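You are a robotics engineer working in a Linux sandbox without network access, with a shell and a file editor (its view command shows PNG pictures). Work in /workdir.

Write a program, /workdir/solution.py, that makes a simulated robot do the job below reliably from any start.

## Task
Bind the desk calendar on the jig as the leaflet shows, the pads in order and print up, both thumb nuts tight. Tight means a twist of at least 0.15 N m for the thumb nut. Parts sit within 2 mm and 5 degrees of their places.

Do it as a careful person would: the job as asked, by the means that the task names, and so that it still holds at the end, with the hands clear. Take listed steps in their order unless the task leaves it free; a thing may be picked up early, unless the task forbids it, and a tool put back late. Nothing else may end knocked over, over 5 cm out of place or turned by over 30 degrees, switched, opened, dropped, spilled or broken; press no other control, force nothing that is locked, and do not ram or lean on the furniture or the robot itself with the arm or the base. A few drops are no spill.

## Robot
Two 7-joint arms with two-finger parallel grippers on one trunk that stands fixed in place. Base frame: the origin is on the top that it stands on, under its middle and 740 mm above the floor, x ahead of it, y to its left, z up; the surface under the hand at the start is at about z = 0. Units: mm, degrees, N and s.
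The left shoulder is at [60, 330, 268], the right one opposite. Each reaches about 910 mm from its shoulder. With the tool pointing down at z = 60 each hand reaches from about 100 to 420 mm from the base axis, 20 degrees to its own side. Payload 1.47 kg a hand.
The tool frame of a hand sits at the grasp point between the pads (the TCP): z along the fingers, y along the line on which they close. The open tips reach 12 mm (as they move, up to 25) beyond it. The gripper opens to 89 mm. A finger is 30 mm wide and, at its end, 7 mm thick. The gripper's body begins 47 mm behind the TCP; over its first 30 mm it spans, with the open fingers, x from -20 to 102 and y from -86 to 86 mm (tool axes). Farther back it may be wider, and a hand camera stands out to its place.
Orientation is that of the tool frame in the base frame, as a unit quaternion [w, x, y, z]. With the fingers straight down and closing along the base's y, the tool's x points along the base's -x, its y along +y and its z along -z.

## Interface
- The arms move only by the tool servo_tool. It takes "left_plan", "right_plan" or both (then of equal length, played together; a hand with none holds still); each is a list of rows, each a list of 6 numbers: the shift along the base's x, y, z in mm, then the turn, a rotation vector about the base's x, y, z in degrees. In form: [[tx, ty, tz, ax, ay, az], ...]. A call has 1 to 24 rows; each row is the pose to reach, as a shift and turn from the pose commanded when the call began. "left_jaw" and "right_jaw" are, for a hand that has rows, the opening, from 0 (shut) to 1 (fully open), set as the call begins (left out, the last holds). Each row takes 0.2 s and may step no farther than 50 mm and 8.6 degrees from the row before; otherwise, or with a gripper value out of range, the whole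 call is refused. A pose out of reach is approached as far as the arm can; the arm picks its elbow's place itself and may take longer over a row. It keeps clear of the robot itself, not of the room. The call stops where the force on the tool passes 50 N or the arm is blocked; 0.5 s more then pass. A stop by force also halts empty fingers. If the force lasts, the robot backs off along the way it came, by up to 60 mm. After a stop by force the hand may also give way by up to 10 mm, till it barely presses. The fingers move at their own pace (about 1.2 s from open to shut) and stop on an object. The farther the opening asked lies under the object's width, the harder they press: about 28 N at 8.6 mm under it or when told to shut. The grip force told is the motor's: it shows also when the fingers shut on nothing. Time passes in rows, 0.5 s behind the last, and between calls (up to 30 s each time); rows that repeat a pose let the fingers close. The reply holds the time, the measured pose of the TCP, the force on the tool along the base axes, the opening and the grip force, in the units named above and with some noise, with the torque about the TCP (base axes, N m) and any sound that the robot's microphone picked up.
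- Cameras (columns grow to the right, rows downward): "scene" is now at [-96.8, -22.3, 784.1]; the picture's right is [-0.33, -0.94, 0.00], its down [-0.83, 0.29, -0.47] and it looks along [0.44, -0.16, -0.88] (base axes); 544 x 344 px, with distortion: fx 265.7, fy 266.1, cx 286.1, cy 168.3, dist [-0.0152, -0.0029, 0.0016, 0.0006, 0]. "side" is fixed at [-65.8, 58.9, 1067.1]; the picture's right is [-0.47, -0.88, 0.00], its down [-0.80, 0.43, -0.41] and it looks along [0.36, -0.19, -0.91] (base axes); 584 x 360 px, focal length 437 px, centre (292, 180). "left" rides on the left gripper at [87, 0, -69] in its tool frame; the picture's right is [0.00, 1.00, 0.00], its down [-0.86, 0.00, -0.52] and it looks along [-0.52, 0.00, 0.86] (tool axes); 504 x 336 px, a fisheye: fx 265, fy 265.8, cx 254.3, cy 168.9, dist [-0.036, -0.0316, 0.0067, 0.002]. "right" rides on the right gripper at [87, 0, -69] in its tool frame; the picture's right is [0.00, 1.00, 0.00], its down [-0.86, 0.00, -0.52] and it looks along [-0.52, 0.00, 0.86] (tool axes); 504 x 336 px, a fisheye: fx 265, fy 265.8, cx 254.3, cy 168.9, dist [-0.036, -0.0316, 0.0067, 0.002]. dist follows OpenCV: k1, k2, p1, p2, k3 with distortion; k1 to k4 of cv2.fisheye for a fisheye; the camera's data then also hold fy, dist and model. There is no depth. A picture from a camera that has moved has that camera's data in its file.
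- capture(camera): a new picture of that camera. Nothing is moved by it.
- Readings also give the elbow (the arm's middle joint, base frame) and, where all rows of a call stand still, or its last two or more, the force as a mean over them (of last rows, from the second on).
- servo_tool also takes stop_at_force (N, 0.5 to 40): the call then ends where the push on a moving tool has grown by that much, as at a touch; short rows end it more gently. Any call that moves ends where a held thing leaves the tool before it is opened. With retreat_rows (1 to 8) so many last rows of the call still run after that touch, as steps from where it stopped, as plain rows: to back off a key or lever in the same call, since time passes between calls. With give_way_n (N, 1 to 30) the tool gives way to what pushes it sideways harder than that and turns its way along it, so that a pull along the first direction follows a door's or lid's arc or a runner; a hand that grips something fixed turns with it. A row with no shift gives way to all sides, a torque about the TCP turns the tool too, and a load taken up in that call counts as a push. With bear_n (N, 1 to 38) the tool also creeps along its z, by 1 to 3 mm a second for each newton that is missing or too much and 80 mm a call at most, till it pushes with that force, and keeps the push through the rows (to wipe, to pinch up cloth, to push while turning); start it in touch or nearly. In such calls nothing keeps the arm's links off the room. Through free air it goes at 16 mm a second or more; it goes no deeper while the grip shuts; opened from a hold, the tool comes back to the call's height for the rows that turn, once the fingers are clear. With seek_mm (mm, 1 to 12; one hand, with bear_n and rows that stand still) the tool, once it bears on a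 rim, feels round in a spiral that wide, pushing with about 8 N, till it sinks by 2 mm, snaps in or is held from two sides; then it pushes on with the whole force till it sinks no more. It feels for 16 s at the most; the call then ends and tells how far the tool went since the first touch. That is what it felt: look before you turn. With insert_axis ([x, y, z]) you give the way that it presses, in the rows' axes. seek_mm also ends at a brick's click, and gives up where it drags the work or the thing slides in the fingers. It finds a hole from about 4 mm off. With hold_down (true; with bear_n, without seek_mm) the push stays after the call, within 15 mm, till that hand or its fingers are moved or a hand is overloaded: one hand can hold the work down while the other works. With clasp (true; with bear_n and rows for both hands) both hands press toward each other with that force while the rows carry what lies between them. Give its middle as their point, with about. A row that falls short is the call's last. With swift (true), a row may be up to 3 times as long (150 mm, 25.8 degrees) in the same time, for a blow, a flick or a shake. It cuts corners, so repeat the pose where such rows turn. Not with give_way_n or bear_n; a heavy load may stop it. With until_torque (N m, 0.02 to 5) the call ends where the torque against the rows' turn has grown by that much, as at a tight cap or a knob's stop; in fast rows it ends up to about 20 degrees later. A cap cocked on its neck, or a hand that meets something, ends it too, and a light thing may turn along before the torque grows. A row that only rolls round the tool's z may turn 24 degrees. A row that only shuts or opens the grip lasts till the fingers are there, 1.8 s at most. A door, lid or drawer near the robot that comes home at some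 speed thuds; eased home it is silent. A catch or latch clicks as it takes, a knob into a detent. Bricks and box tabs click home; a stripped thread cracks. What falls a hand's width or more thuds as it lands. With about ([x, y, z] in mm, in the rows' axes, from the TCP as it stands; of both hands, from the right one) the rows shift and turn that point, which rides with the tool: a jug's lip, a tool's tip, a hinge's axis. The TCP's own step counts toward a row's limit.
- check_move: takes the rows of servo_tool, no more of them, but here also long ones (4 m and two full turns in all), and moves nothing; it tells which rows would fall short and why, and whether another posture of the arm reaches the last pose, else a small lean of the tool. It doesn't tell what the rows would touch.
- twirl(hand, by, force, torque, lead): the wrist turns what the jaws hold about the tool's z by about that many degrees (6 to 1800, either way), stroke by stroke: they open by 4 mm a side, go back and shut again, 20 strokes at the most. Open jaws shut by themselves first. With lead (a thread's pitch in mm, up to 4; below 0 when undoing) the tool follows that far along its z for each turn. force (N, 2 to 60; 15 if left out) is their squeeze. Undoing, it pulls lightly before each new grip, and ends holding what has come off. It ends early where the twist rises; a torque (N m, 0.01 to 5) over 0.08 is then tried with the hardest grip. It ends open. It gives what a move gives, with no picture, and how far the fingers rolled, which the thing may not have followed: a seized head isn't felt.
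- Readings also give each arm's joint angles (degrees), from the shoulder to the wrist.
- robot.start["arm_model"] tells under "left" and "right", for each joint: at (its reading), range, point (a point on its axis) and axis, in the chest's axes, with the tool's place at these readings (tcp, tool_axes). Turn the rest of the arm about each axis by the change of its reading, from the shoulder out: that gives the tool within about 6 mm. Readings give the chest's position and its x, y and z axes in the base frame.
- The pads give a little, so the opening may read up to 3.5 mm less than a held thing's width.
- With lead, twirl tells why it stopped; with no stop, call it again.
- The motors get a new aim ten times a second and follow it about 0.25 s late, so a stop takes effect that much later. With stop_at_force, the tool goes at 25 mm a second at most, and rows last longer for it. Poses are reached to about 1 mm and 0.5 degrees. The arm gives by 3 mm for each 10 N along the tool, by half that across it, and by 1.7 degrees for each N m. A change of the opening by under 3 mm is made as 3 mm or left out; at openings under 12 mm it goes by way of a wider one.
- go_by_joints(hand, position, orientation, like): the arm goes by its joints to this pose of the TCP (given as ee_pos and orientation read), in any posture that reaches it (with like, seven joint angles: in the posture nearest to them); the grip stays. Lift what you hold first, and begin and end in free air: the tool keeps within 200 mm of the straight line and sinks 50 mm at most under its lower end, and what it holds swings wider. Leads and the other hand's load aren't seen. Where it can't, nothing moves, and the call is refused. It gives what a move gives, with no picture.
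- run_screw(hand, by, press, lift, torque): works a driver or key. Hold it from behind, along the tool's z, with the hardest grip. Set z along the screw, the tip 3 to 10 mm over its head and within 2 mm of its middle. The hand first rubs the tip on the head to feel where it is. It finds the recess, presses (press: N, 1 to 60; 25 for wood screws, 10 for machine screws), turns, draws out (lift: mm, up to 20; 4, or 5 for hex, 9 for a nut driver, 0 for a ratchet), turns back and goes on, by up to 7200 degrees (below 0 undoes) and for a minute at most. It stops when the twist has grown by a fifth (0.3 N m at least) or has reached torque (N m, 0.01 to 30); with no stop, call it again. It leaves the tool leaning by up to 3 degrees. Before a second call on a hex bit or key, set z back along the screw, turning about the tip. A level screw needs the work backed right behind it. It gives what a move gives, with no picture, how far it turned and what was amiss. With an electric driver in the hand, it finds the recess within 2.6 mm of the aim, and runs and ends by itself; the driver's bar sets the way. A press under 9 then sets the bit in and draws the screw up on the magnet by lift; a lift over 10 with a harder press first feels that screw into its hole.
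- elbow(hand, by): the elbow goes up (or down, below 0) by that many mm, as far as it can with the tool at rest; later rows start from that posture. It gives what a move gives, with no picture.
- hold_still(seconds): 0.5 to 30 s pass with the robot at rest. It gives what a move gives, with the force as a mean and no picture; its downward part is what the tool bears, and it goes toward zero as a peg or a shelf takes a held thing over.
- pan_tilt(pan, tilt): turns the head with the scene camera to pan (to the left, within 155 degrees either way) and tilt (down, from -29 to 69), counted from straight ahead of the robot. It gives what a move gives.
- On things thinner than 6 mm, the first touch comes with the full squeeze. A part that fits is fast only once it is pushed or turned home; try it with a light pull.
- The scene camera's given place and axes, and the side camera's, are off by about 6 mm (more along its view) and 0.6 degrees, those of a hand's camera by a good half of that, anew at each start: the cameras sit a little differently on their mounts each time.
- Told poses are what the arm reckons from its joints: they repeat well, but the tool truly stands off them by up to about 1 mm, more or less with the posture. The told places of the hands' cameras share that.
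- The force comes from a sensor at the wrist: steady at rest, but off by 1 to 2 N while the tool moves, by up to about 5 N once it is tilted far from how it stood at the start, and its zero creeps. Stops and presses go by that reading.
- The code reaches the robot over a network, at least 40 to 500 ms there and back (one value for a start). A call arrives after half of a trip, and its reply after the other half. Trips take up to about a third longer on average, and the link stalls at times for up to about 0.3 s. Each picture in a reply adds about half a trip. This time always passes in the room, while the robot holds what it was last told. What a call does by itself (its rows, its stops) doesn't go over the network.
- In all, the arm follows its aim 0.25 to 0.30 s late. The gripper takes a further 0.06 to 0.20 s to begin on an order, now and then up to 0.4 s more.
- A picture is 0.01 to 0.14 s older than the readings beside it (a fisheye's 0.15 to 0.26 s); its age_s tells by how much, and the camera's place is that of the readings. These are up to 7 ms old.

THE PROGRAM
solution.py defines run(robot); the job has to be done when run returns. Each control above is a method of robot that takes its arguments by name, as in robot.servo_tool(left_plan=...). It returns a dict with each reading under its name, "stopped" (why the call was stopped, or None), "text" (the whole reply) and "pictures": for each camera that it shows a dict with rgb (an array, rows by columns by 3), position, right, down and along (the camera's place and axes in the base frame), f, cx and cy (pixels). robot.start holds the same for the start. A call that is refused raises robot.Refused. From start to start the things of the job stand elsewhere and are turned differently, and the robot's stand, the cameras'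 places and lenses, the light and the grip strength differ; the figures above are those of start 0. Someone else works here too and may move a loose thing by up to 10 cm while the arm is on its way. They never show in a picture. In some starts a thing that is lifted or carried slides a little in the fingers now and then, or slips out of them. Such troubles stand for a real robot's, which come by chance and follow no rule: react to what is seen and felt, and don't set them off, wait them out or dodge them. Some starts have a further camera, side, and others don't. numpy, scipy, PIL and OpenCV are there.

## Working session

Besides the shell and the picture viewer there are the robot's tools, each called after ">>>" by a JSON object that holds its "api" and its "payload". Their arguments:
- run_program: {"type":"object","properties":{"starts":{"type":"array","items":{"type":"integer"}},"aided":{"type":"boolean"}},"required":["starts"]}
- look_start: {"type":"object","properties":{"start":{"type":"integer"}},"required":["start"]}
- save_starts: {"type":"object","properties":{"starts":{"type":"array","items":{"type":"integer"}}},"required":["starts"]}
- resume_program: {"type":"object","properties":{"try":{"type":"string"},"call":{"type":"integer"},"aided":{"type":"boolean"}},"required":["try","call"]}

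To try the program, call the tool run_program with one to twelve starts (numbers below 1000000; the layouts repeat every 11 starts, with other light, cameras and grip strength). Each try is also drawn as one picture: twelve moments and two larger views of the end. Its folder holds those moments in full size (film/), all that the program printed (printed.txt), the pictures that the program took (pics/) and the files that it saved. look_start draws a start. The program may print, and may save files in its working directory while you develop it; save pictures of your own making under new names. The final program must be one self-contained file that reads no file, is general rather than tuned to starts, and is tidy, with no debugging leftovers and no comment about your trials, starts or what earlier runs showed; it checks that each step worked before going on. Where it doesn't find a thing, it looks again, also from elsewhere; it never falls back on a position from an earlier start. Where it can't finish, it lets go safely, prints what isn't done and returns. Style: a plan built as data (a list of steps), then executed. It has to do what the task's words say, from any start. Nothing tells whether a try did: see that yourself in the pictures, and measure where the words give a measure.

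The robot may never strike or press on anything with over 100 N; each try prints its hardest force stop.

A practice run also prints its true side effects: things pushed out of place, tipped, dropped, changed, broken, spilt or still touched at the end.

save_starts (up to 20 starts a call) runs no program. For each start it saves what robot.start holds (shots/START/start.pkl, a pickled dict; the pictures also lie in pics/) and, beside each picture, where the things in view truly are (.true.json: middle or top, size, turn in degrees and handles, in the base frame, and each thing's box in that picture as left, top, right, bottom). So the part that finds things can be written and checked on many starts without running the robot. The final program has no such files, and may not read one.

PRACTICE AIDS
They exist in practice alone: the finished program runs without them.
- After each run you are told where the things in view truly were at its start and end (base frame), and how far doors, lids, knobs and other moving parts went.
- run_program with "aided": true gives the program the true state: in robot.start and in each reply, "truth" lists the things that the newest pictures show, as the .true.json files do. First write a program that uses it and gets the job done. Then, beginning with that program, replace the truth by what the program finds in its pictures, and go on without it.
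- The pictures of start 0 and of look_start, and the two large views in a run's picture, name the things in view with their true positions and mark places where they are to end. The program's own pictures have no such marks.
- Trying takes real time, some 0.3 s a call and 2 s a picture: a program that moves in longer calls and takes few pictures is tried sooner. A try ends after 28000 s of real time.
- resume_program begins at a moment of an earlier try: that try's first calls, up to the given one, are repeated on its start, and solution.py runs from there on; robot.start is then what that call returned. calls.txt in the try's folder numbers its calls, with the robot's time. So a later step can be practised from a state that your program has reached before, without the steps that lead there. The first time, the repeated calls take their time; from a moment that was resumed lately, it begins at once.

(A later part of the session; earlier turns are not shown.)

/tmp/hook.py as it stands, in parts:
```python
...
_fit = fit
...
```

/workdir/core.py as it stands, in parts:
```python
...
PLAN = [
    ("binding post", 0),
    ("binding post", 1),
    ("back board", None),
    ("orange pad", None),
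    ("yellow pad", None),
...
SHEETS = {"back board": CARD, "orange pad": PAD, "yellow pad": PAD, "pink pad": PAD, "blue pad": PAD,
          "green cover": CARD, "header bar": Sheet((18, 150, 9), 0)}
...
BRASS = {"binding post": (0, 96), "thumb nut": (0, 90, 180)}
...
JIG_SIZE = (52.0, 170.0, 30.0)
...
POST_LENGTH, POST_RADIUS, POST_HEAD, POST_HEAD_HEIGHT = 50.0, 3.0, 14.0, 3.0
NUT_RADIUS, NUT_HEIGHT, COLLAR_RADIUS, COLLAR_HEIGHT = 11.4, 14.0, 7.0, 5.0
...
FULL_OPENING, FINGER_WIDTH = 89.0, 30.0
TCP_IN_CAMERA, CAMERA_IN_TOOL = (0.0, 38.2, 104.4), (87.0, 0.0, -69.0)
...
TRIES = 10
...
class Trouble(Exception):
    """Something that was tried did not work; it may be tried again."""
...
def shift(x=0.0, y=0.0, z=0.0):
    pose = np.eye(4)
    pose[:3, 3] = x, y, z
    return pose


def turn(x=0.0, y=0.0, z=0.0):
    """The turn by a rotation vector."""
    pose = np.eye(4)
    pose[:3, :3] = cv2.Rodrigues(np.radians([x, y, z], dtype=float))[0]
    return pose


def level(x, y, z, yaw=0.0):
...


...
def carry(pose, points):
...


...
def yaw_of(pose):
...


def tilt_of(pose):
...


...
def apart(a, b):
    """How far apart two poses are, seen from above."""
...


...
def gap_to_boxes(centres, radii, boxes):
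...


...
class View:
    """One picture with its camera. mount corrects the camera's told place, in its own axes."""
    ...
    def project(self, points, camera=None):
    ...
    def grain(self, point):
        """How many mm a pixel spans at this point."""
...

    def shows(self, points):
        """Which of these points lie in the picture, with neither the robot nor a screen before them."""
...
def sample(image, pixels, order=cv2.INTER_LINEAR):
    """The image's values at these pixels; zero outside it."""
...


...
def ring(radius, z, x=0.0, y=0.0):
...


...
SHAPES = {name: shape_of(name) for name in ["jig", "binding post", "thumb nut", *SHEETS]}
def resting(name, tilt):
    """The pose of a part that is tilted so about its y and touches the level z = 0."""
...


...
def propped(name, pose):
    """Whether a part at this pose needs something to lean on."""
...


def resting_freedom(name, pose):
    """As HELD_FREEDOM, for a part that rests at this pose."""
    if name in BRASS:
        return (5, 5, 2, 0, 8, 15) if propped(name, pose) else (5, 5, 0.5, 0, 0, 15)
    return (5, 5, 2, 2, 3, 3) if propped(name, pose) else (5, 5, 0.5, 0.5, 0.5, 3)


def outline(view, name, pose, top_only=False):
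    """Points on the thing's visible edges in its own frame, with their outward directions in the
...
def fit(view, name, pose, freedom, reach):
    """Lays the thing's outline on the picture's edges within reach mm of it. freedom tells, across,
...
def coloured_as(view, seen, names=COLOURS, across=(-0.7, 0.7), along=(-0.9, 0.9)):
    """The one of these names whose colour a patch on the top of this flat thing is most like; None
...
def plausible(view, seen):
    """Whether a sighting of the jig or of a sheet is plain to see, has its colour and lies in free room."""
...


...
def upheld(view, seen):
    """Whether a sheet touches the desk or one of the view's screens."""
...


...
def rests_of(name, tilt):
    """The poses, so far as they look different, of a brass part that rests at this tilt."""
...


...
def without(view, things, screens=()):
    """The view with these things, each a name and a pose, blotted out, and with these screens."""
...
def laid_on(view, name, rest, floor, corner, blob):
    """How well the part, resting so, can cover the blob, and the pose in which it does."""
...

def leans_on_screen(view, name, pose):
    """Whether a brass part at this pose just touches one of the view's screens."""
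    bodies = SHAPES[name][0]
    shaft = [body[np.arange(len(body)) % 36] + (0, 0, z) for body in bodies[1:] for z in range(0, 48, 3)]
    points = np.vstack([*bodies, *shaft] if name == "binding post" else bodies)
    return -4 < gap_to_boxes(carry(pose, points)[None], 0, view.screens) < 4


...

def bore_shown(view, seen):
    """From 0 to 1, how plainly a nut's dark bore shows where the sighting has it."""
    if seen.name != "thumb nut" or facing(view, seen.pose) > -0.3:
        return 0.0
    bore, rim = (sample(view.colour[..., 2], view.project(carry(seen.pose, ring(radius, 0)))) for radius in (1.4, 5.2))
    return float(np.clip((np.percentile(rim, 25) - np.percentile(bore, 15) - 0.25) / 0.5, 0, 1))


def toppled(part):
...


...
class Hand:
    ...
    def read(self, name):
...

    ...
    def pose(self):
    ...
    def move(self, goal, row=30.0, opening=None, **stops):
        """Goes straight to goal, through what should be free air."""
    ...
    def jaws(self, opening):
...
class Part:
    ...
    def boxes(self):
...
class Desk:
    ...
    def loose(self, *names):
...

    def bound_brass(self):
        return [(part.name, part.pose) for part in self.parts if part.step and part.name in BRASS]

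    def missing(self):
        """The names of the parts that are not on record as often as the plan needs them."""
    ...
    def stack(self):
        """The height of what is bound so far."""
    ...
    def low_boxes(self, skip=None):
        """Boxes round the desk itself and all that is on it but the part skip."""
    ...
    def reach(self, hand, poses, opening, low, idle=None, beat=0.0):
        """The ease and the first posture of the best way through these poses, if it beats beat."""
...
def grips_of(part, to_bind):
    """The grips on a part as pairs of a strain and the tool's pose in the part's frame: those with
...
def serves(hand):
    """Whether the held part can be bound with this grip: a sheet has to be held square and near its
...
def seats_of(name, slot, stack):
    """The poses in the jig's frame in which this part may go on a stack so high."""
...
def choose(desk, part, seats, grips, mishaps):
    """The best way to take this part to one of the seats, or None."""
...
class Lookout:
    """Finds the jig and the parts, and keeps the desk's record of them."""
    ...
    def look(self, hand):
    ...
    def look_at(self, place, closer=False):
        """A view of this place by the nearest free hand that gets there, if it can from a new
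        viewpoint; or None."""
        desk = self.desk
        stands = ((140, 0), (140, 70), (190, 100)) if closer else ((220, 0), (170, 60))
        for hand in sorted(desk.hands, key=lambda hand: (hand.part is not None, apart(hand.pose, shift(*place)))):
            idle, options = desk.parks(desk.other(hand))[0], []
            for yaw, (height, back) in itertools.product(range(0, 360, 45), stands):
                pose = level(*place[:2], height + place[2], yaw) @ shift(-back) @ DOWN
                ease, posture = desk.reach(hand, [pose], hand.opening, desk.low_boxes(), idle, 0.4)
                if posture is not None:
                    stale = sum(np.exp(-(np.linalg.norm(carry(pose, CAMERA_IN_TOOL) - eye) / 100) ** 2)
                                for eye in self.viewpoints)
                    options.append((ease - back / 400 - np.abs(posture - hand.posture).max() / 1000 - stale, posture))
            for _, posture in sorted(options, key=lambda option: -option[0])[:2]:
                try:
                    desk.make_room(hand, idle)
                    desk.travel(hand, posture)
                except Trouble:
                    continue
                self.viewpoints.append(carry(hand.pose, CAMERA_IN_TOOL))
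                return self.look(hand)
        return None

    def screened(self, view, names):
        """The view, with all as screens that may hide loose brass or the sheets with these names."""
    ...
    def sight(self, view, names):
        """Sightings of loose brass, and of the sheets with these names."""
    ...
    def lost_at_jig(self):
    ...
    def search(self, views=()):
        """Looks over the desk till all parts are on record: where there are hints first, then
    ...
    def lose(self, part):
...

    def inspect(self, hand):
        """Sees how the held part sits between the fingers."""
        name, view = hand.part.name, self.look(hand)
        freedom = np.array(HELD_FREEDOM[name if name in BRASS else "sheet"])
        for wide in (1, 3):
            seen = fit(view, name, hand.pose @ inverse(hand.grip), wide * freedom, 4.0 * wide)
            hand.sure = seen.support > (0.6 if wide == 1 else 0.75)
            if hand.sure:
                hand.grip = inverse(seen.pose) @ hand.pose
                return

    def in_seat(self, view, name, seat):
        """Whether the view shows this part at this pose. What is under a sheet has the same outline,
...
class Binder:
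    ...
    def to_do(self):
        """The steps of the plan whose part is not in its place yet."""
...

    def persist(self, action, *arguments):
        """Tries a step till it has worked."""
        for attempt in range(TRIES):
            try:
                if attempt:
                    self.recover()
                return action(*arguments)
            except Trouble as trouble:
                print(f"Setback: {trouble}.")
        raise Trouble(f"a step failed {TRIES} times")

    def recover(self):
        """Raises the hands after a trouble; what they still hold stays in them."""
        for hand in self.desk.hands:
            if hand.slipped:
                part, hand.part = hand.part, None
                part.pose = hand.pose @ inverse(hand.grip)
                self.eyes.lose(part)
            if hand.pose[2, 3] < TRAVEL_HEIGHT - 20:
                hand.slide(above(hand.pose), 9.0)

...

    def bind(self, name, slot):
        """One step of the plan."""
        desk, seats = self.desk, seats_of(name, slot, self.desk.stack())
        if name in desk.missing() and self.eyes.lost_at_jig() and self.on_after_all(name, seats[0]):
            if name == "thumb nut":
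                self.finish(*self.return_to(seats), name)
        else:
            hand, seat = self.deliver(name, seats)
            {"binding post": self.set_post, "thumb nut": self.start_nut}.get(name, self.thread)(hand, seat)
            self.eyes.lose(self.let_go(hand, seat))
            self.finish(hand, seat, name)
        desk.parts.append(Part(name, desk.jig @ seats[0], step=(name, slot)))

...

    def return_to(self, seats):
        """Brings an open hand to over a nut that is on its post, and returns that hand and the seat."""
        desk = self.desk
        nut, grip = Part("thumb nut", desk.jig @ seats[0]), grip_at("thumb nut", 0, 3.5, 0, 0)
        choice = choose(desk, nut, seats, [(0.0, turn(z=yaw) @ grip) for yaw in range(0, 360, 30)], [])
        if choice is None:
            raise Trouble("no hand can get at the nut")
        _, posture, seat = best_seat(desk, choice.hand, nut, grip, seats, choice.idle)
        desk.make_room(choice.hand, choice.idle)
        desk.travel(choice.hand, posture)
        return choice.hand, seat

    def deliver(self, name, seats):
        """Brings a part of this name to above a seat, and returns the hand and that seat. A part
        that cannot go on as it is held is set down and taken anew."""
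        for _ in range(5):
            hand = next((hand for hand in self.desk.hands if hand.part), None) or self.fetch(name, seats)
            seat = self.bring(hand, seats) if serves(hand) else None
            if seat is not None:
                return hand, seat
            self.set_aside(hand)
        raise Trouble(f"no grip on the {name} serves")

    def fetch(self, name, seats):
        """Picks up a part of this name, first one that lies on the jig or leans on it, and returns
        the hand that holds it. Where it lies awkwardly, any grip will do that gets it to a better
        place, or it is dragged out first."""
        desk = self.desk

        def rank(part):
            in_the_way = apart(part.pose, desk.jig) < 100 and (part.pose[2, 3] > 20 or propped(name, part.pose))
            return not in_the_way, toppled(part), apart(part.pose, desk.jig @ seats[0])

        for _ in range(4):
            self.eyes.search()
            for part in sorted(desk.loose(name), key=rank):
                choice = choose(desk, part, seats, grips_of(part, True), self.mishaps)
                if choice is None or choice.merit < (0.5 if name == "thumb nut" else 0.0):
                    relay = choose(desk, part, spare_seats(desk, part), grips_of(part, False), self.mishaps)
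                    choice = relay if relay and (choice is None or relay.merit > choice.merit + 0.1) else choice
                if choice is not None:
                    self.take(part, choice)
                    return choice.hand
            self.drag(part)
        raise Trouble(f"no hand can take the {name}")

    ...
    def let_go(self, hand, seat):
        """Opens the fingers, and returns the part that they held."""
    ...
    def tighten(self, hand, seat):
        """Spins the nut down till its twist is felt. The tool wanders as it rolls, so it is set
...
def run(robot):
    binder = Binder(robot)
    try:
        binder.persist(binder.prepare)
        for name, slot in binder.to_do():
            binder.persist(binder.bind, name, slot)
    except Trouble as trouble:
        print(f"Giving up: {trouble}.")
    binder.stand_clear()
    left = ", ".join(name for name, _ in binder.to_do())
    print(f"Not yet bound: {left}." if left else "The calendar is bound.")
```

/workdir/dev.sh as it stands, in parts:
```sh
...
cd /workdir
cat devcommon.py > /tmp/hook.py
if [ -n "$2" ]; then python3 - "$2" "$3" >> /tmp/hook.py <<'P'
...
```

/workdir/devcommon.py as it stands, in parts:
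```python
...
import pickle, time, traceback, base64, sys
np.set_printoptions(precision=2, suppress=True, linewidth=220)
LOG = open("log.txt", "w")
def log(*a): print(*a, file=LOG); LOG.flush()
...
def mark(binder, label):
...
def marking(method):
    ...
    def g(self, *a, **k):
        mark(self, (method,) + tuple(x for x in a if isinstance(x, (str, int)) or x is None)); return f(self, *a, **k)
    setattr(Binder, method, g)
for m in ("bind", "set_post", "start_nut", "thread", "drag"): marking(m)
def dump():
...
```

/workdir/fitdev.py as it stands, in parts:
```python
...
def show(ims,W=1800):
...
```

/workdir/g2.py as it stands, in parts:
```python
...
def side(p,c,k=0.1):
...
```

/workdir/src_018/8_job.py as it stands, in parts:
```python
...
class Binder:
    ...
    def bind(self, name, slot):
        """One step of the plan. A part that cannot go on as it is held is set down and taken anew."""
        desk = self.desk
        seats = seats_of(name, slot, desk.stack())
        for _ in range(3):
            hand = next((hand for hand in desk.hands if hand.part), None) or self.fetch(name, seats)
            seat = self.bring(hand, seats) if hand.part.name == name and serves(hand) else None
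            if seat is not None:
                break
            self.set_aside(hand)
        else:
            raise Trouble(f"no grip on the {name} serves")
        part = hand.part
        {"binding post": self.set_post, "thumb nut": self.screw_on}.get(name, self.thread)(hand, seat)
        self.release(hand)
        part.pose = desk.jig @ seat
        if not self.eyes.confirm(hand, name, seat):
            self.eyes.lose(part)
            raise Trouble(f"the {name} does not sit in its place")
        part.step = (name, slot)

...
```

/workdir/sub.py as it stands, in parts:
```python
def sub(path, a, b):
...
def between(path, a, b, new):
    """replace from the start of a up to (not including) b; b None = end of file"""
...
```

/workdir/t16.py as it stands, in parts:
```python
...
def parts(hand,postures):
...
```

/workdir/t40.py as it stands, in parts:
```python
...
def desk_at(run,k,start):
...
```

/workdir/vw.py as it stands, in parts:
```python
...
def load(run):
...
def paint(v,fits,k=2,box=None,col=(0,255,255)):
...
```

```bash
cd /workdir && awk '/^DROP binding/{c++} c>=1' runs/032_start131/log.txt | grep "capture\|fit\|seen\|=====\|TROUBLE" | cut -c1-200 | head -12; echo; awk '/^DROP binding/{c++} c>=2' runs/032_start134/log.txt | grep "capture\|fit\|seen\|=====\|TROUBLE\|TRUTH" | cut -c1-200 | head -24; echo;  awk '/^DROP green/{c++} c>=1' runs/032_start132/log.txt | grep "capture\|fit\|seen\|=====\|TROUBLE\|TRUTH" | cut -c1-200 | head -14; echo; awk '/^DROP yellow/{c++} c>=1' runs/032_start129/log.txt | grep "capture\|fit\|seen\|=====\|TROUBLE\|TRUTH\|choose" | cut -c1-200 | head -22;  echo; awk '/^DROP thumb/{c++} c>=1' runs/032_start129/log.txt | grep "capture\|fit\|seen\|=====\|TROUBLE\|TRUTH\|choose" | cut -c1-200 | head -12
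```

```text
!!! TROUBLE the binding post slipped out of the fingers
===== 3 ('bind', 'binding post', 1) call 121 cpu 81 wall 431
124 capture {'camera': 'left'} view 28
    fit in_seat binding post (350.2 -219.6 26.1 | -0.1 -0.4 0.4) d [ 0.36 -0.13  0.1  -0.11 -0.36  0.23] shown 1.00 sup 0.41 open 0.00 miss 0.94
127 capture {'camera': 'left'} view 29
    fit in_seat binding post (350.2 -219.3 27.7 | 0.0 0.5 0.1) d [ 0.36  0.18  1.73  0.02  0.46 -0.05] shown 1.00 sup 0.66 open 0.00 miss 0.75
===== 4 ('bind', 'back board', None) call 127 cpu 82 wall 441
133 capture {'camera': 'right'} view 30
    seen back board (320.1 -455.7 17.1 | 0.0 0.0 26.7) grain 0.83 sup 0.99
135 capture {'camera': 'right'} view 31
    seen back board (320.3 -456.0 17.0 | 0.0 0.0 26.7) grain 0.57 sup 0.98
140 capture {'camera': 'right'} view 32

!!! TROUBLE the binding post slipped out of the fingers
===== 5 ('bind', 'binding post', 1) call 172 cpu 104 wall 580
175 capture {'camera': 'left'} view 43
    TRUTH binding post [291.0, -194.0, 55.0] yaw -8.0 tilt 0
    TRUTH binding post [300.0, -130.0, 51.0] yaw 180.0 tilt 0
    fit in_seat binding post (299.7 -220.4 26.1 | 0.9 -0.4 0.0) d [-0.59 -0.93  0.09  0.92 -0.43 -0.15] shown 1.00 sup 0.54 open 0.00 miss 0.83
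178 capture {'camera': 'left'} view 44
    TRUTH binding post [291.0, -194.0, 55.0] yaw -8.0 tilt 0
    TRUTH binding post [300.0, -130.0, 51.0] yaw 180.0 tilt 0
    fit in_seat binding post (299.0 -219.6 27.6 | -0.6 -0.0 0.1) d [-1.34 -0.13  1.55 -0.58 -0.02 -0.03] shown 1.00 sup 0.52 open 0.00 miss 0.90
182 capture {'camera': 'left'} view 45
    TRUTH binding post [291.0, -194.0, 55.0] yaw -8.0 tilt 0
    TRUTH binding post [300.0, -130.0, 51.0] yaw 180.0 tilt 0
185 capture {'camera': 'left'} view 46
    TRUTH binding post [291.0, -194.0, 55.0] yaw -8.0 tilt 0
    TRUTH binding post [300.0, -130.0, 51.0] yaw 180.0 tilt 0
188 capture {'camera': 'left'} view 47
    TRUTH binding post [291.0, -194.0, 55.0] yaw -8.0 tilt 0
    TRUTH binding post [300.0, -130.0, 51.0] yaw 180.0 tilt 0
192 capture {'camera': 'left'} view 48
    TRUTH binding post [291.0, -194.0, 55.0] yaw -8.0 tilt 0
    TRUTH binding post [300.0, -130.0, 51.0] yaw 180.0 tilt 0
196 capture {'camera': 'left'} view 49
    TRUTH binding post [291.0, -194.0, 55.0] yaw -8.0 tilt 0

!!! TROUBLE the green cover slipped out of the fingers
===== 16 ('bind', 'green cover', None) call 276 cpu 142 wall 938
279 capture {'camera': 'left'} view 65
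    TRUTH green cover [280.0, -163.0, 69.0] yaw -90.0 tilt 24
    fit in_seat green cover (281.8 -174.9 57.3 | -2.5 0.0 0.2) d [-0.39  0.08  0.32 -2.54  0.01 -0.18] shown 1.00 sup 0.89 open 0.04 miss 0.49
282 capture {'camera': 'left'} view 66
    TRUTH green cover [280.0, -163.0, 69.0] yaw -90.0 tilt 24
    fit in_seat green cover (282.3 -174.9 56.0 | -0.6 3.6 0.8) d [ 0.09  0.06 -1.02 -0.68  3.6   0.5 ] shown 0.92 sup 0.81 open 0.56 miss 0.54
287 capture {'camera': 'left'} view 67
    TRUTH green cover [280.0, -163.0, 69.0] yaw -90.0 tilt 24
    seen thumb nut (114.0 -30.0 -0.0 | 0.0 0.0 5.2) grain 1.02 sup 0.95
291 capture {'camera': 'left'} view 68
    TRUTH green cover [280.0, -163.0, 69.0] yaw -90.0 tilt 24
295 capture {'camera': 'left'} view 69

!!! TROUBLE the yellow pad slipped out of the fingers
===== 10 ('bind', 'yellow pad', None) call 228 cpu 96 wall 721
231 capture {'camera': 'right'} view 52
    TRUTH yellow pad [397.0, -219.0, 15.0] yaw -90.0 tilt 171
    fit in_seat yellow pad (331.5 -174.9 34.4 | -0.9 1.3 0.2) d [-0.62  0.54 -4.59 -0.87  1.25  0.1 ] shown 1.00 sup 0.99 open 0.75 miss 0.28
234 capture {'camera': 'right'} view 53
    TRUTH yellow pad [397.0, -219.0, 15.0] yaw -90.0 tilt 171
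    fit in_seat yellow pad (332.5 -174.8 35.6 | -0.6 -2.1 0.4) d [ 0.38  0.58 -3.44 -0.6  -2.08  0.27] shown 0.94 sup 0.97 open 0.55 miss 0.32
238 capture {'camera': 'right'} view 54
    TRUTH yellow pad [397.0, -219.0, 15.0] yaw -90.0 tilt 171
    seen yellow pad (397.0 -220.6 12.0 | 9.3 -0.1 -179.8) grain 0.96 sup 0.99
    choose yellow pad (397.0 -220.6 12.0 | 9.3 -0.1 -179.8) None
    choose yellow pad (397.0 -220.6 12.0 | 9.3 -0.1 -179.8) ('right', np.float64(0.35), '(397.2 -283.9 44.8 | -0.0 20.7 -89.8)', [-19.0, -31.0, 25.0, 142.0, 14.0, 66.0, -12.0])
241 capture {'camera': 'right'} view 55
    seen yellow pad (396.9 -220.7 12.0 | 9.7 -0.6 -179.9) grain 0.88 sup 1.00
243 capture {'camera': 'right'} view 56
    seen yellow pad (396.5 -220.4 12.1 | 9.7 0.3 -179.7) grain 0.62 sup 0.96
249 capture {'camera': 'right'} view 57
    fit inspect yellow pad (396.5 -220.5 36.6 | 9.7 -0.5 -179.8) d [-0.37 -0.04 -0.23  0.05  0.83  0.04] shown 0.66 sup 0.98 open 1.00 miss 0.20
    choose yellow pad (230.0 20.0 0.0 | 0.0 0.0 -150.0) ('right', np.float64(0.7), '(230.0 20.0 22.6 | 0.0 0.0 -60.0)', [-19.0, -31.0, 25.0, 142.0, 14.0, 66.0, -12.0])
259 capture {'camera': 'right'} view 58
    seen yellow pad (231.0 19.7 -0.3 | 0.0 0.0 -149.8) grain 0.89 sup 0.99

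!!! TROUBLE the thumb nut slipped out of the fingers
===== 22 ('bind', 'thumb nut', 0) call 408 cpu 152 wall 1277
411 capture {'camera': 'left'} view 87
    TRUTH thumb nut [369.0, -179.0, 11.0] yaw -90.0 tilt 90
    TRUTH thumb nut [248.0, -234.0, 7.0] yaw -11.0 tilt 0
    fit in_seat thumb nut (352.7 -130.4 68.2 | -0.0 0.4 0.1) d [ 2.72 -0.04 -0.77 -0.02  0.41 -0.02] shown 1.00 sup 0.16 open 0.00 miss 1.29
    fit in_seat thumb nut (349.6 -130.3 74.2 | -0.0 -0.1 0.1) d [-0.4   0.03  0.17 -0.01 -0.06  0.  ] shown 1.00 sup 0.07 open 0.00 miss 1.41
414 capture {'camera': 'left'} view 88
    TRUTH thumb nut [369.0, -179.0, 11.0] yaw -90.0 tilt 90
    TRUTH thumb nut [248.0, -234.0, 7.0] yaw -11.0 tilt 0
    fit in_seat thumb nut (350.0 -130.3 69.0 | 0.0 0.0 0.1) d [0. 0. 0. 0. 0. 0.] shown 0.35 sup 0.00 open 0.00 miss 1.47
    fit in_seat thumb nut (349.7 -130.6 73.7 | 0.1 -0.1 0.1) d [-0.3  -0.21 -0.32  0.06 -0.08 -0.  ] shown 0.30 sup 0.06 open 0.00 miss 1.39
```

```bash
cd /workdir && cat > /tmp/p.py <<'E'
import sys; sys.path.insert(0,'/workdir')
from vw import *
ims=[]
def crop(run,n,c,half=110,k=1.75,fits=True):
    V=load(run); v=V[n]; c=v.project(np.array(c,float)); b=(min(max(0,c[0]-half),504-2*half),min(max(0,c[1]-half),336-2*half))
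    ims.append(paint(v,v.fits if fits else [],k,(b[0],b[1],b[0]+2*half,b[1]+2*half)))
crop('032_start131',29,(350,-220,40),fits=False)
crop('032_start134',45,(290,-190,40),fits=False); crop('032_start134',46,(290,-190,40),fits=False); crop('032_start134',44,(290,-190,40),fits=False)
crop('032_start132',65,(280,-170,60),fits=False); crop('032_start132',66,(280,-170,60),fits=False)
crop('032_start129',54,(397,-219,15),fits=False); crop('032_start133',41,(300,-175,30),fits=False)
show(ims,1560)
E
python3 /tmp/p.py
```

```text
(no output)
```

View /tmp/m.png

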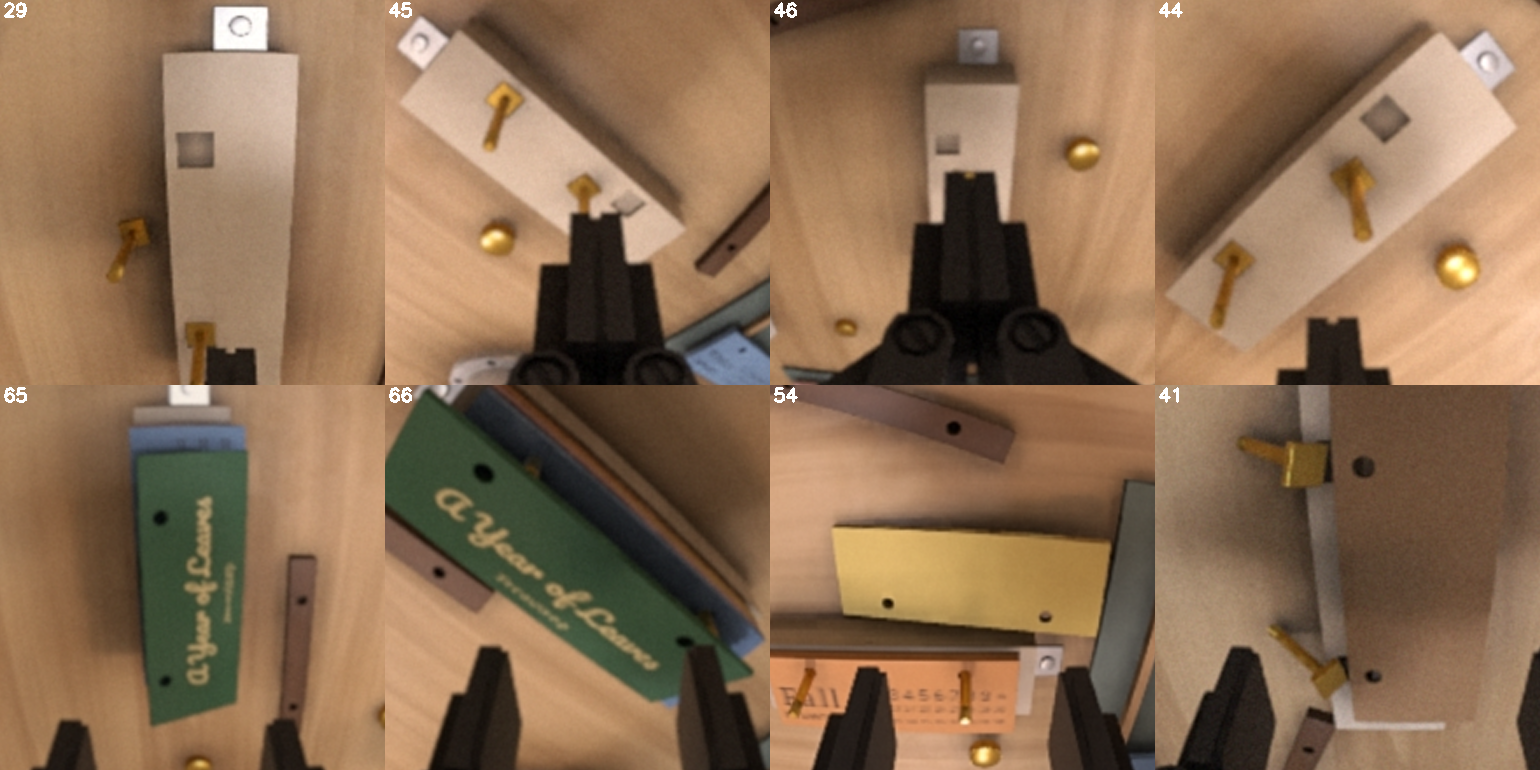

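```bash
cd /workdir && cat > t41.py <<'E'
from t40 import *
import time
def eyes_at(run,k):
    d=desk_at(run,k,int(run.split('start')[1])); S=pickle.load(open(glob.glob(f'runs/{run}*/states.pkl')[0],'rb'))[k][1]
    d.lifted=S['lifted']; e=Lookout(d); e.leads=S['leads']; return d,e
def brief(s): return (s.name,carry(s.pose,(0,0,0)).round().tolist(),round(tilt_of(s.pose)),'sup %.2f op %.2f miss %.2f sh %.2f g %.2f'%(s.support,s.openings,s.miss,s.shown,s.grain))
def trial(run,k,views):
    d,e=eyes_at(run,k); V=load(run); print(run,d.missing(),e.lost_at_jig())
    for n in views:
        t0=time.time(); e.doubts=[]; print(n,[brief(s) for s in e.sight(V[n],d.missing())],[p.round().tolist() for p in e.doubts],'%.0fs'%(time.time()-t0))
    return d,e,V
if __name__=='__main__':
    d,e,V=trial('032_start134',5,(43,44,45,47,48))
    v=e.screened(V[44],['binding post']); s=fit(v,'binding post',level(291,-194,30,-8),(5,5,.5,0,0,15),2.0); print(brief(s))
    d,e,V=trial('032_start132',16,(65,66,67,68))
    for n in (65,66,67,68):
        v=e.screened(V[n],['green cover']); s=fit(v,'green cover',level(280,-163,69,0)@turn(y=-24)@shift(z=-1.5),(3,3,3,2,2,2),3.0); print(n,brief(s),plausible(v,s),upheld(v,s),coloured_as(v,s))
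E
python3 t41.py
```

```text
032_start134 ['binding post'] True
43 [('thumb nut', [404.0, 24.0, -0.0], 0, 'sup 1.00 op 0.00 miss 0.24 sh 1.00 g 1.52'), ('binding post', [291.0, -194.0, 30.0], 0, 'sup 1.00 op 0.00 miss 0.31 sh 1.00 g 1.02'), ('thumb nut', [208.0, -195.0, -0.0], 0, 'sup 0.91 op 0.00 miss 0.30 sh 1.00 g 1.08')] [] 1s
44 [('thumb nut', [405.0, 23.0, -0.0], 0, 'sup 1.00 op 0.00 miss 0.30 sh 1.00 g 1.25'), ('thumb nut', [209.0, -195.0, -0.0], 0, 'sup 1.00 op 0.00 miss 0.26 sh 1.00 g 0.95'), ('binding post', [290.0, -193.0, 30.0], 0, 'sup 0.98 op 0.00 miss 0.39 sh 1.00 g 0.71')] [] 1s
45 [('thumb nut', [209.0, -194.0, -0.0], 0, 'sup 0.91 op 0.00 miss 0.33 sh 1.00 g 1.19')] [[292.0, -191.0, 38.0]] 8s
47 [('thumb nut', [208.0, -196.0, -0.0], 0, 'sup 1.00 op 0.00 miss 0.31 sh 1.00 g 0.88')] [] 0s
48 [('thumb nut', [405.0, 25.0, -0.0], 0, 'sup 1.00 op 0.00 miss 0.26 sh 1.00 g 1.10')] [[309.0, 175.0, 31.0]] 1s
('binding post', [290.0, -193.0, 30.0], 0, 'sup 0.98 op 0.00 miss 0.39 sh 1.00 g 0.71')
032_start132 ['green cover'] True
65 [('thumb nut', [275.0, 20.0, -0.0], 0, 'sup 0.96 op 0.00 miss 0.30 sh 1.00 g 1.52'), ('thumb nut', [114.0, -31.0, -0.0], 0, 'sup 1.00 op 0.00 miss 0.28 sh 1.00 g 1.53'), ('green cover', [280.0, -162.0, 66.0], 24, 'sup 0.95 op 0.96 miss 0.28 sh 0.83 g 0.91')] [] 9s
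66 [('green cover', [280.0, -164.0, 68.0], 24, 'sup 0.99 op 0.86 miss 0.27 sh 0.84 g 0.61')] [[118.0, -31.0, 8.0], [274.0, 20.0, 8.0]] 8s
67 [('thumb nut', [275.0, 21.0, -0.0], 0, 'sup 1.00 op 0.00 miss 0.42 sh 1.00 g 1.23'), ('thumb nut', [114.0, -30.0, -0.0], 0, 'sup 0.95 op 0.00 miss 0.31 sh 1.00 g 1.02')] [] 8s
68 [] [[121.0, -32.0, 8.0]] 8s
65 ('green cover', [281.0, -164.0, 69.0], 24, 'sup 0.90 op 1.00 miss 0.35 sh 0.86 g 0.90') True True green cover
66 ('green cover', [280.0, -164.0, 68.0], 24, 'sup 0.99 op 0.91 miss 0.27 sh 0.84 g 0.61') True True green cover
67 ('green cover', [281.0, -163.0, 68.0], 23, 'sup 0.99 op 0.00 miss 0.30 sh 0.80 g 0.83') True True green cover
68 ('green cover', [280.0, -163.0, 68.0], 24, 'sup 0.94 op 1.00 miss 0.27 sh 0.62 g 0.81') False True green cover
```

```bash
cd /workdir && cat > /tmp/p.py <<'E'
import sys; sys.path.insert(0,'/workdir')
from t41 import *
d,e=eyes_at('032_start129',22); V=load('032_start129'); ims=[]
p=np.array([369.,-179,11])
for v in V[87:]:
    w=e.screened(v,['thumb nut']); pts=p+np.array([(0,a,b) for a in (-8,0,8) for b in (-8,0,8)])
    sh=w.shows(pts).mean()
    if sh>.4:
        e.doubts=[]; S=[brief(s) for s in e.sight(v,['thumb nut']) if np.hypot(*(s.pose[:2,3]-p[:2]))<30]
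        print(v.n,v.camera[:3,3].round(),'sh %.2f g %.2f'%(sh,v.grain(p)),S,[q.round().tolist() for q in e.doubts if np.hypot(*(q-p)[:2])<50])
        c=v.project(p); half=40; b=(min(max(0,c[0]-half),504-2*half),min(max(0,c[1]-half),336-2*half)); ims.append(paint(v,[],3,(b[0],b[1],b[0]+2*half,b[1]+2*half)))
print([ (v.n,v.camera[:2,3].round().tolist()) for v in V[87:99]])
show(ims[:12],1450)
E
python3 /tmp/p.py
```

```text
87 [ 426. -179.  293.] sh 1.00 g 1.09 [] [[368.0, -179.0, 8.0]]
89 [ 370. -325.  244.] sh 1.00 g 1.04 [] [[369.0, -177.0, 8.0]]
91 [377. -16. 213.] sh 1.00 g 0.98 [] [[369.0, -182.0, 8.0]]
92 [ 533. -179.  213.] sh 0.67 g 0.98 [] [[366.0, -175.0, 8.0]]
95 [563.  -0. 243.] sh 1.00 g 1.33 [] [[364.0, -182.0, 8.0], [360.0, -157.0, 38.0]]
96 [425. -43. 293.] sh 1.00 g 1.20 [] [[366.0, -181.0, 8.0]]
99 [ 511. -597.  239.] sh 0.89 g 1.87 [] [[366.0, -170.0, 8.0]]
102 [ 561. -397.  240.] sh 1.00 g 1.40 [] [[365.0, -176.0, 8.0]]
103 [559.  96. 240.] sh 0.78 g 1.53 [] [[368.0, -177.0, 8.0]]
108 [ 559. -154.  239.] sh 1.00 g 1.12 [] [[366.0, -180.0, 8.0]]
109 [455. 102. 239.] sh 1.00 g 1.41 [] [[368.0, -181.0, 8.0]]
115 [456.   2. 240.] sh 1.00 g 1.15 [] [[368.0, -182.0, 8.0]]
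119 [ 457. -304.  240.] sh 1.00 g 1.04 [] [[366.0, -178.0, 8.0]]
124 [ 457. -405.  239.] sh 1.00 g 1.26 [] [[366.0, -176.0, 8.0]]
[(87, [426.0, -179.0]), (88, [270.0, -237.0]), (89, [370.0, -325.0]), (90, [201.0, -338.0]), (91, [377.0, -16.0]), (92, [533.0, -179.0]), (93, [177.0, -98.0]), (94, [271.0, 102.0]), (95, [563.0, -0.0]), (96, [425.0, -43.0]), (97, [270.0, -102.0]), (98, [211.0, -487.0])]
```

View /tmp/m.png

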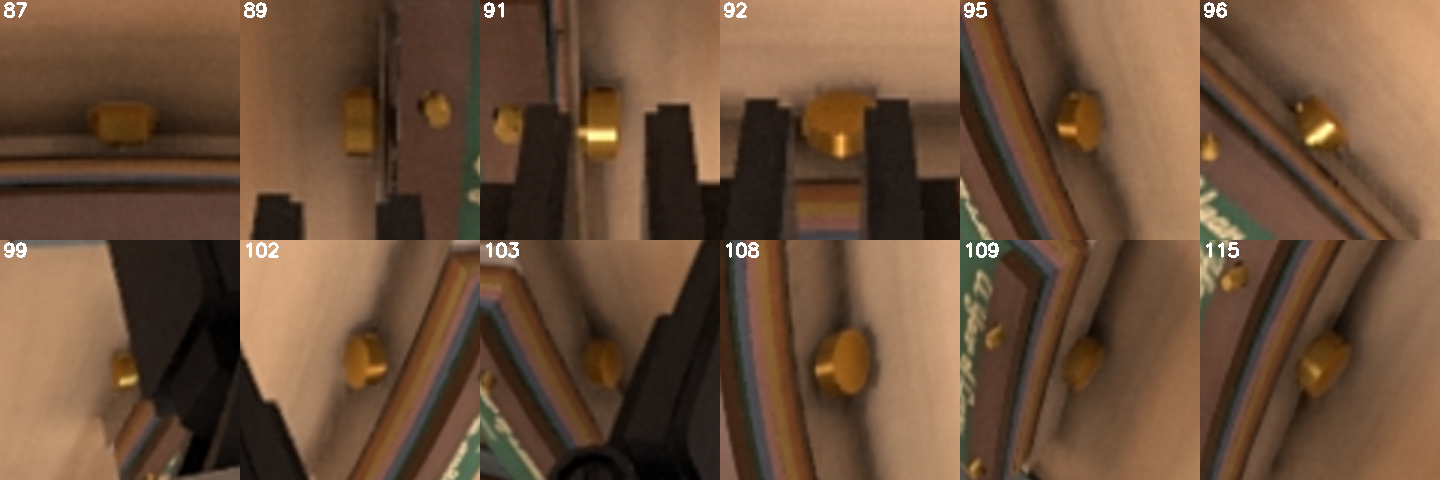

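```bash
cd /workdir && cat > /tmp/p.py <<'E'
import sys; sys.path.insert(0,'/workdir')
from t41 import *
import core
d,e=eyes_at('032_start129',22); V=load('032_start129'); ims=[]
p=np.array([369.,-179,11]); _fit=core.fit
def fit2(view,name,pose,fr,reach):
    s=_fit(view,name,pose,fr,reach)
    if np.hypot(*(s.pose[:2,3]-p[:2]))<30 and name in BRASS: R.append(s)
    return s
core.fit=fit2
for n in (87,89,91,95,96,108,119):
    R=[]; e.sight(V[n],['thumb nut']); R.sort(key=lambda s:s.miss+.18*toppled(s))
    w=e.screened(V[n],['thumb nut']); t=_fit(w,'thumb nut',level(362,-179,0)@resting('thumb nut',90),(2,3,.5,0,0,5),2.0)
    print(n,len(R),[brief(s)[1:]+(round(yaw_of(s.pose)),) for s in R[:2]],'\n    true',brief(t)[1:])
E
python3 /tmp/p.py
```

```text
87 15 [([359.0, -180.0, 11.0], 90, 'sup 1.00 op 0.00 miss 0.21 sh 0.66 g 1.09', -2), ([358.0, -180.0, 11.0], 85, 'sup 1.00 op 0.00 miss 0.22 sh 0.53 g 1.10', -1)] 
    true ([359.0, -180.0, 11.0], 90, 'sup 1.00 op 0.00 miss 0.28 sh 0.72 g 1.09')
89 24 [([360.0, -179.0, 11.0], 82, 'sup 0.91 op 0.00 miss 0.21 sh 0.68 g 1.04', -4), ([359.0, -181.0, 16.0], 105, 'sup 1.00 op 0.00 miss 0.22 sh 0.57 g 1.02', 7)] 
    true ([361.0, -179.0, 11.0], 90, 'sup 0.85 op 0.00 miss 0.32 sh 0.74 g 1.04')
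91 16 [([359.0, -177.0, 16.0], 106, 'sup 1.00 op 0.00 miss 0.21 sh 0.57 g 0.96', -8), ([360.0, -180.0, 11.0], 90, 'sup 1.00 op 0.00 miss 0.27 sh 0.64 g 0.98', 6)] 
    true ([361.0, -179.0, 11.0], 90, 'sup 0.93 op 0.00 miss 0.37 sh 0.73 g 0.98')
95 5 [([365.0, -180.0, -0.0], 0, 'sup 1.00 op 0.00 miss 0.41 sh 0.48 g 1.37', -3), ([358.0, -180.0, 11.0], 90, 'sup 0.88 op 0.00 miss 0.32 sh 0.57 g 1.35', 9)] 
    true ([359.0, -178.0, 11.0], 90, 'sup 0.90 op 0.00 miss 0.48 sh 0.78 g 1.34')
96 4 [([359.0, -180.0, 11.0], 90, 'sup 0.95 op 0.00 miss 0.24 sh 0.63 g 1.21', 0), ([359.0, -180.0, 11.0], 90, 'sup 0.94 op 0.00 miss 0.24 sh 0.59 g 1.21', 0)] 
    true ([359.0, -179.0, 11.0], 90, 'sup 0.94 op 0.00 miss 0.24 sh 0.59 g 1.21')
108 24 [([366.0, -180.0, 0.0], 0, 'sup 0.90 op 0.00 miss 0.39 sh 0.62 g 1.16', 3), ([359.0, -179.0, 9.0], 72, 'sup 1.00 op 0.00 miss 0.28 sh 0.61 g 1.15', -1)] 
    true ([360.0, -179.0, 11.0], 90, 'sup 0.96 op 0.00 miss 0.41 sh 0.84 g 1.15')
119 14 [([361.0, -182.0, 16.0], 113, 'sup 1.00 op 0.00 miss 0.23 sh 0.60 g 1.03', 12), ([359.0, -179.0, 11.0], 90, 'sup 1.00 op 0.00 miss 0.23 sh 0.58 g 1.05', -2)] 
    true ([359.0, -179.0, 11.0], 90, 'sup 1.00 op 0.00 miss 0.27 sh 0.61 g 1.05')
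```

```bash
cd /workdir && cat > /tmp/e.py <<'E'
import sys; sys.path.insert(0,'/workdir')
from sub import *
# --- brass readings
between('src/4_find.py','def leans_on_screen(','def bore_shown(','''def gap_to_screens(view, name, pose):
    """How far a brass part at this pose is from the nearest of the view's screens."""
    points = np.vstack(SHAPES[name][0])
    if name == "binding post":
        points = np.vstack([points, *(ring(POST_RADIUS, z) for z in range(6, 42, 3))])
    return gap_to_boxes(carry(pose, points)[None], 0, view.screens)


def made_out(view, corner, blob, floors, tilts):
    """The sighting that explains a patch of brass best, as a part that rests at one of these heights
    and at one of the tilts given for its name; None if that is not plain."""
    matches = []
    for floor, name in itertools.product(floors, tilts):
        for tilt in tilts[name]:
            laid = [laid_on(view, name, rest, floor, corner, blob) for rest in rests_of(name, tilt)]
            laid = [(overlap, pose) for overlap, pose in laid
                    if tilt in BRASS[name] or abs(gap_to_screens(view, name, pose)) < 4]
            laid.sort(key=lambda match: -match[0])
            matches += [(overlap, name, pose, floor) for overlap, pose in laid[:4 if tilt % 180 else 1]]
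    least, readings = max([0.5] + [match[0] - 0.15 for match in matches]), []
    for overlap, name, pose, floor in matches:
        seen = fit(view, name, pose, resting_freedom(name, pose), 2.0) if overlap > least else None
        if seen and gap_to_screens(view, name, seen.pose) > -4:
            doubt = seen.miss + 0.18 * toppled(seen) + 0.15 * (floor > 0) - 0.5 * bore_shown(view, seen)
            readings.append((doubt, seen))
    if not readings:
        return None
    seen = min(readings, key=lambda reading: reading[0])[1]
    support, least_free, coarsest = (0.75, 0.9, 1.1) if toppled(seen) else (0.7, 0.8, 1.6)
    free = sample(view.free, view.project(carry(seen.pose, outline(view, seen.name, seen.pose)[0]))).mean()
    return seen if seen.support > support and free > least_free and seen.shown > 0.55 and seen.grain < coarsest else None


def lacks_brass(view, name, pose):
    """Whether the view shows the place where a brass part has its axis, and no brass there."""
    top = POST_LENGTH if name == "binding post" else NUT_HEIGHT
    axis = carry(pose, np.linspace((0, 0, 0.3 * top), (0, 0, 0.9 * top), 16))
    pixels = view.project(axis)[view.shows(axis)]
    return len(pixels) > 7 and np.mean(sample(view.colour[..., 1], pixels) < -0.25) < 0.3


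''')
sub('src/7b_look.py','''        if name in BRASS:
            return True
''','''        if name in BRASS:
            return not lacks_brass(view, name, seen.pose)
''')
sub('src/7b_look.py','''    def inspect(self, hand):''','''    def check_posts(self, views):
        """Sees that the posts still stand in their pockets, as long as no sheet holds them there."""
        desk = self.desk
        sheets = [screen for part in desk.loose(*SHEETS) for screen in part.boxes()]
        posts = [part for part in desk.parts if part.step and desk.stack() == JIG_SIZE[2]]
        fallen = [post for post in posts
                  if any(lacks_brass(without(view, [], sheets), post.name, post.pose) for view in views)]
        for post in fallen:
            self.lose(post)
        if fallen:
            raise Trouble("a post has been knocked out of its pocket")

    def inspect(self, hand):''')
sub('src/7b_look.py','''                ease, posture = desk.reach(hand, [pose], hand.opening, desk.low_boxes(), idle, 0.4)
''','''                ease, posture = desk.reach(hand, [pose], FULL_OPENING, desk.low_boxes(), idle, 0.4)
''')
sub('src/7b_look.py','''                self.viewpoints.append(carry(hand.pose, CAMERA_IN_TOOL))
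''','''                if hand.part is None and hand.opening < 70:
                    hand.jaws(FULL_OPENING)
                self.viewpoints.append(carry(hand.pose, CAMERA_IN_TOOL))
''')
sub('src/6_space.py','''    def bound_brass(self):''','''    def in_the_way(self):
        """The loose parts that lie on the jig or lean on it, sheets first."""
        return [part for part in self.loose(*SHEETS) + self.loose(*BRASS)
                if apart(part.pose, self.jig) < 100 and (part.pose[2, 3] > 20 or propped(part.name, part.pose))]

    def bound_brass(self):''')
between('src/8_job.py','    def persist(self','    def recover','''    def persist(self, action):
        """Tries an action till it has worked."""
        for attempt in range(TRIES):
            try:
                if attempt:
                    self.recover()
                return action()
            except Trouble as trouble:
                print(f"Setback: {trouble}.")
        raise Trouble(f"a step failed {TRIES} times")

''')
between('src/8_job.py','    def bind(self, name, slot):','    def return_to(','''    def advance(self):
        """Carries out the first step of the plan that is still open."""
        name, slot = self.to_do()[0]
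        desk, seats = self.desk, seats_of(name, slot, self.desk.stack())
        if self.eyes.lost_at_jig() and self.review(name, seats[0]):
            if name == "thumb nut":
                self.finish(*self.return_to(seats), name)
        else:
            hand, seat = self.deliver(name, seats)
            {"binding post": self.set_post, "thumb nut": self.start_nut}.get(name, self.thread)(hand, seat)
            self.eyes.lose(self.let_go(hand, seat))
            self.finish(hand, seat, name)
        desk.parts.append(Part(name, desk.jig @ seats[0], step=(name, slot)))

    def finish(self, hand, seat, name):
        """Tightens the part if it is a nut, draws the hand back and sees that the part is in its seat."""
        if name == "thumb nut":
            self.tighten(hand, seat)
        hand.move(shift(z=45) @ hand.pose, 9.0)
        view = self.eyes.look(hand)
        if not self.eyes.in_seat(view, name, hand.jig @ seat):
            raise Trouble(f"the {name} is not seen in its place")
        self.eyes.check_posts([view])

    def review(self, name, seat):
        """Looks at the jig after a part was lost there, and tells whether the part of this name is in
        its seat after all, or for a nut, on its post."""
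        desk, eyes = self.desk, self.eyes
        views = list(filter(None, (eyes.look_at(desk.jig[:3, 3], closer) for closer in (False, True))))
        places = [shift(z=z) @ desk.jig @ seat for z in ((0, 5) if name == "thumb nut" else (0,))]
        seated = name in desk.missing() and any(eyes.in_seat(view, name, place) for view in views for place in places)
        if not seated:
            eyes.search(views)
        eyes.check_posts(views)
        return seated

''')
sub('src/8_job.py','''        """Brings a part of this name to above a seat, and returns the hand and that seat. A part
        that cannot go on as it is held is set down and taken anew."""
        for _ in range(5):''','''        """Brings a part of this name to above a seat, and returns the hand and that seat. A part
        that cannot go on as it is held, or was only in the way, is set down."""
        for _ in range(7):''')
sub('src/8_job.py','''if serves(hand) else None''','''if hand.part.name == name and serves(hand) else None''')
between('src/8_job.py','    def fetch(self, name, seats):','                if choice is None or choice.merit','''    def fetch(self, name, seats):
        """Picks up what is in the way at the jig, or else the nearest part of this name, and returns
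        the hand that holds it. Where it lies awkwardly, any grip will do that gets it to a better
        place, or it is dragged out first."""
        desk = self.desk
        for _ in range(4):
            self.eyes.search()
            nearest = sorted(desk.loose(name), key=lambda part: (toppled(part), apart(part.pose, desk.jig @ seats[0])))
            for part in desk.in_the_way()[:1] or nearest:
                choice = choose(desk, part, seats, grips_of(part, True), self.mishaps) if part.name == name else None
''')
sub('src/8_job.py','''raise Trouble(f"no hand can take the {name}")''','''raise Trouble(f"no hand can take the {part.name}")''')
sub('src/9_run.py','''        for name, slot in binder.to_do():
            binder.persist(binder.bind, name, slot)
''','''        for _ in range(2 * len(PLAN)):
            if binder.to_do():
                binder.persist(binder.advance)
''')
sub('devcommon.py','''for m in ("bind", "set_post"''','''for m in ("advance", "set_post"''')
sub('devcommon.py','''mark(self, (method,) + tuple(''','''mark(self, (method,) + (self.to_do()[0] if method == "advance" else ()) + tuple(''')
sub('devcommon.py','''np.set_printoptions(''','''import warnings; warnings.simplefilter("ignore")
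np.set_printoptions(''')
E
python3 /tmp/e.py; cat src/[1-9]*.py > core.py; python3 /tmp/p.py 2>&1 | grep -v true | cut -c1-10 >/dev/null
cat > t42.py <<'E'
# brass colour along posts / nuts in saved in_seat views
from vw import *
from multiprocessing import Pool
def share(view,name,pose):
    top=POST_LENGTH if name=="binding post" else NUT_HEIGHT
    axis=carry(pose,np.linspace((0,0,.3*top),(0,0,.9*top),16)); px=view.project(axis)[view.shows(axis)]
    return None if len(px)<8 else (round(float(np.mean(sample(view.colour[...,1],px)<-.25)),2),round(float(np.median(sample(view.colour[...,1],px))),2))
def job(run):
    D=pickle.load(open(run+'/views.pkl','rb')); out=[]; L=open(run+'/log.txt').read().split('\n')
    for i,l in enumerate(L):
        if 'fit in_seat' in l and ('post' in l or 'back board' in l or 'nut' in l):
            n=int([m for m in L[:i] if ' capture ' in m][-1].split()[-1]); w=D['views'][n]; p=w['picture']; side=min(w['hands'],key=lambda h:np.linalg.norm(h[1][:3,3]-p['position']))
            v=View(p,w['balls'],w['leaflet'],D['mounts'][side[0]])
            r=[('own',a[0],share(v,a,b)) for a,b in w['fits'] if a in BRASS][:1] if 'board' not in l else []
            if 'nut' not in l: r+=[('old',a[0],share(v,a,b)) for a,b,s in w['parts'] if s and a=='binding post']
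            out+=[(run[5:],n)+x for x in r]
    return out
runs=sorted(glob.glob('runs/024*')+glob.glob('runs/027*')+glob.glob('runs/032*'))
with Pool(2) as P: R=sum(P.map(job,runs,1),[])
ok=[r for r in R if r[-1] and r[-1][0]>=.75]; print(len(R),len(ok),'none',sum(r[-1] is None for r in R),'worst median among ok',max(r[-1][1] for r in ok))
for r in R:
    if r[-1] and r[-1][0]<.75: print(r)
E
python3 t42.py
```

```text
195 146 none 11 worst median among ok -0.33
('027_start117', 93, 'own', 't', (0.19, -0.01))
('027_start117', 93, 'own', 't', (0.19, -0.01))
('027_start123', 22, 'own', 'b', (0.0, 0.1))
('027_start123', 23, 'own', 'b', (0.56, -0.27))
('032_start129', 24, 'own', 'b', (0.0, -0.01))
('032_start129', 25, 'own', 'b', (0.0, 0.05))
('032_start130', 23, 'own', 'b', (0.0, 0.07))
('032_start130', 42, 'own', 'b', (0.0, 0.06))
('032_start130', 43, 'own', 'b', (0.0, 0.1))
('032_start131', 28, 'own', 'b', (0.0, 0.13))
('032_start131', 29, 'own', 'b', (0.0, 0.1))
('032_start131', 34, 'old', 'b', (0.06, -0.08))
('032_start131', 79, 'own', 't', (0.0, 0.0))
('032_start131', 79, 'own', 't', (0.0, 0.0))
('032_start131', 80, 'own', 't', (0.0, 0.03))
('032_start131', 80, 'own', 't', (0.0, 0.03))
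('032_start131', 84, 'own', 't', (0.0, 0.22))
('032_start131', 84, 'own', 't', (0.0, 0.22))
('032_start131', 101, 'own', 't', (0.0, 0.05))
('032_start131', 101, 'own', 't', (0.0, 0.05))
('032_start131', 102, 'own', 't', (0.0, 0.06))
('032_start131', 102, 'own', 't', (0.0, 0.06))
('032_start133', 34, 'old', 'b', (0.0, 0.15))
('032_start133', 34, 'old', 'b', (0.0, 0.09))
('032_start133', 35, 'old', 'b', (0.0, 0.13))
('032_start133', 35, 'old', 'b', (0.0, 0.06))
('032_start133', 41, 'old', 'b', (0.0, 0.08))
('032_start133', 41, 'old', 'b', (0.0, 0.07))
('032_start133', 42, 'old', 'b', (0.0, 0.03))
('032_start133', 42, 'old', 'b', (0.0, -0.03))
('032_start133', 43, 'old', 'b', (0.0, -0.01))
('032_start133', 43, 'old', 'b', (0.0, -0.08))
('032_start134', 22, 'own', 'b', (0.25, 0.09))
('032_start134', 23, 'own', 'b', (0.25, -0.08))
('032_start134', 31, 'own', 'b', (0.0, 0.1))
('032_start134', 32, 'own', 'b', (0.0, 0.1))
('032_start134', 43, 'own', 'b', (0.0, 0.11))
('032_start134', 44, 'own', 'b', (0.0, 0.12))
```

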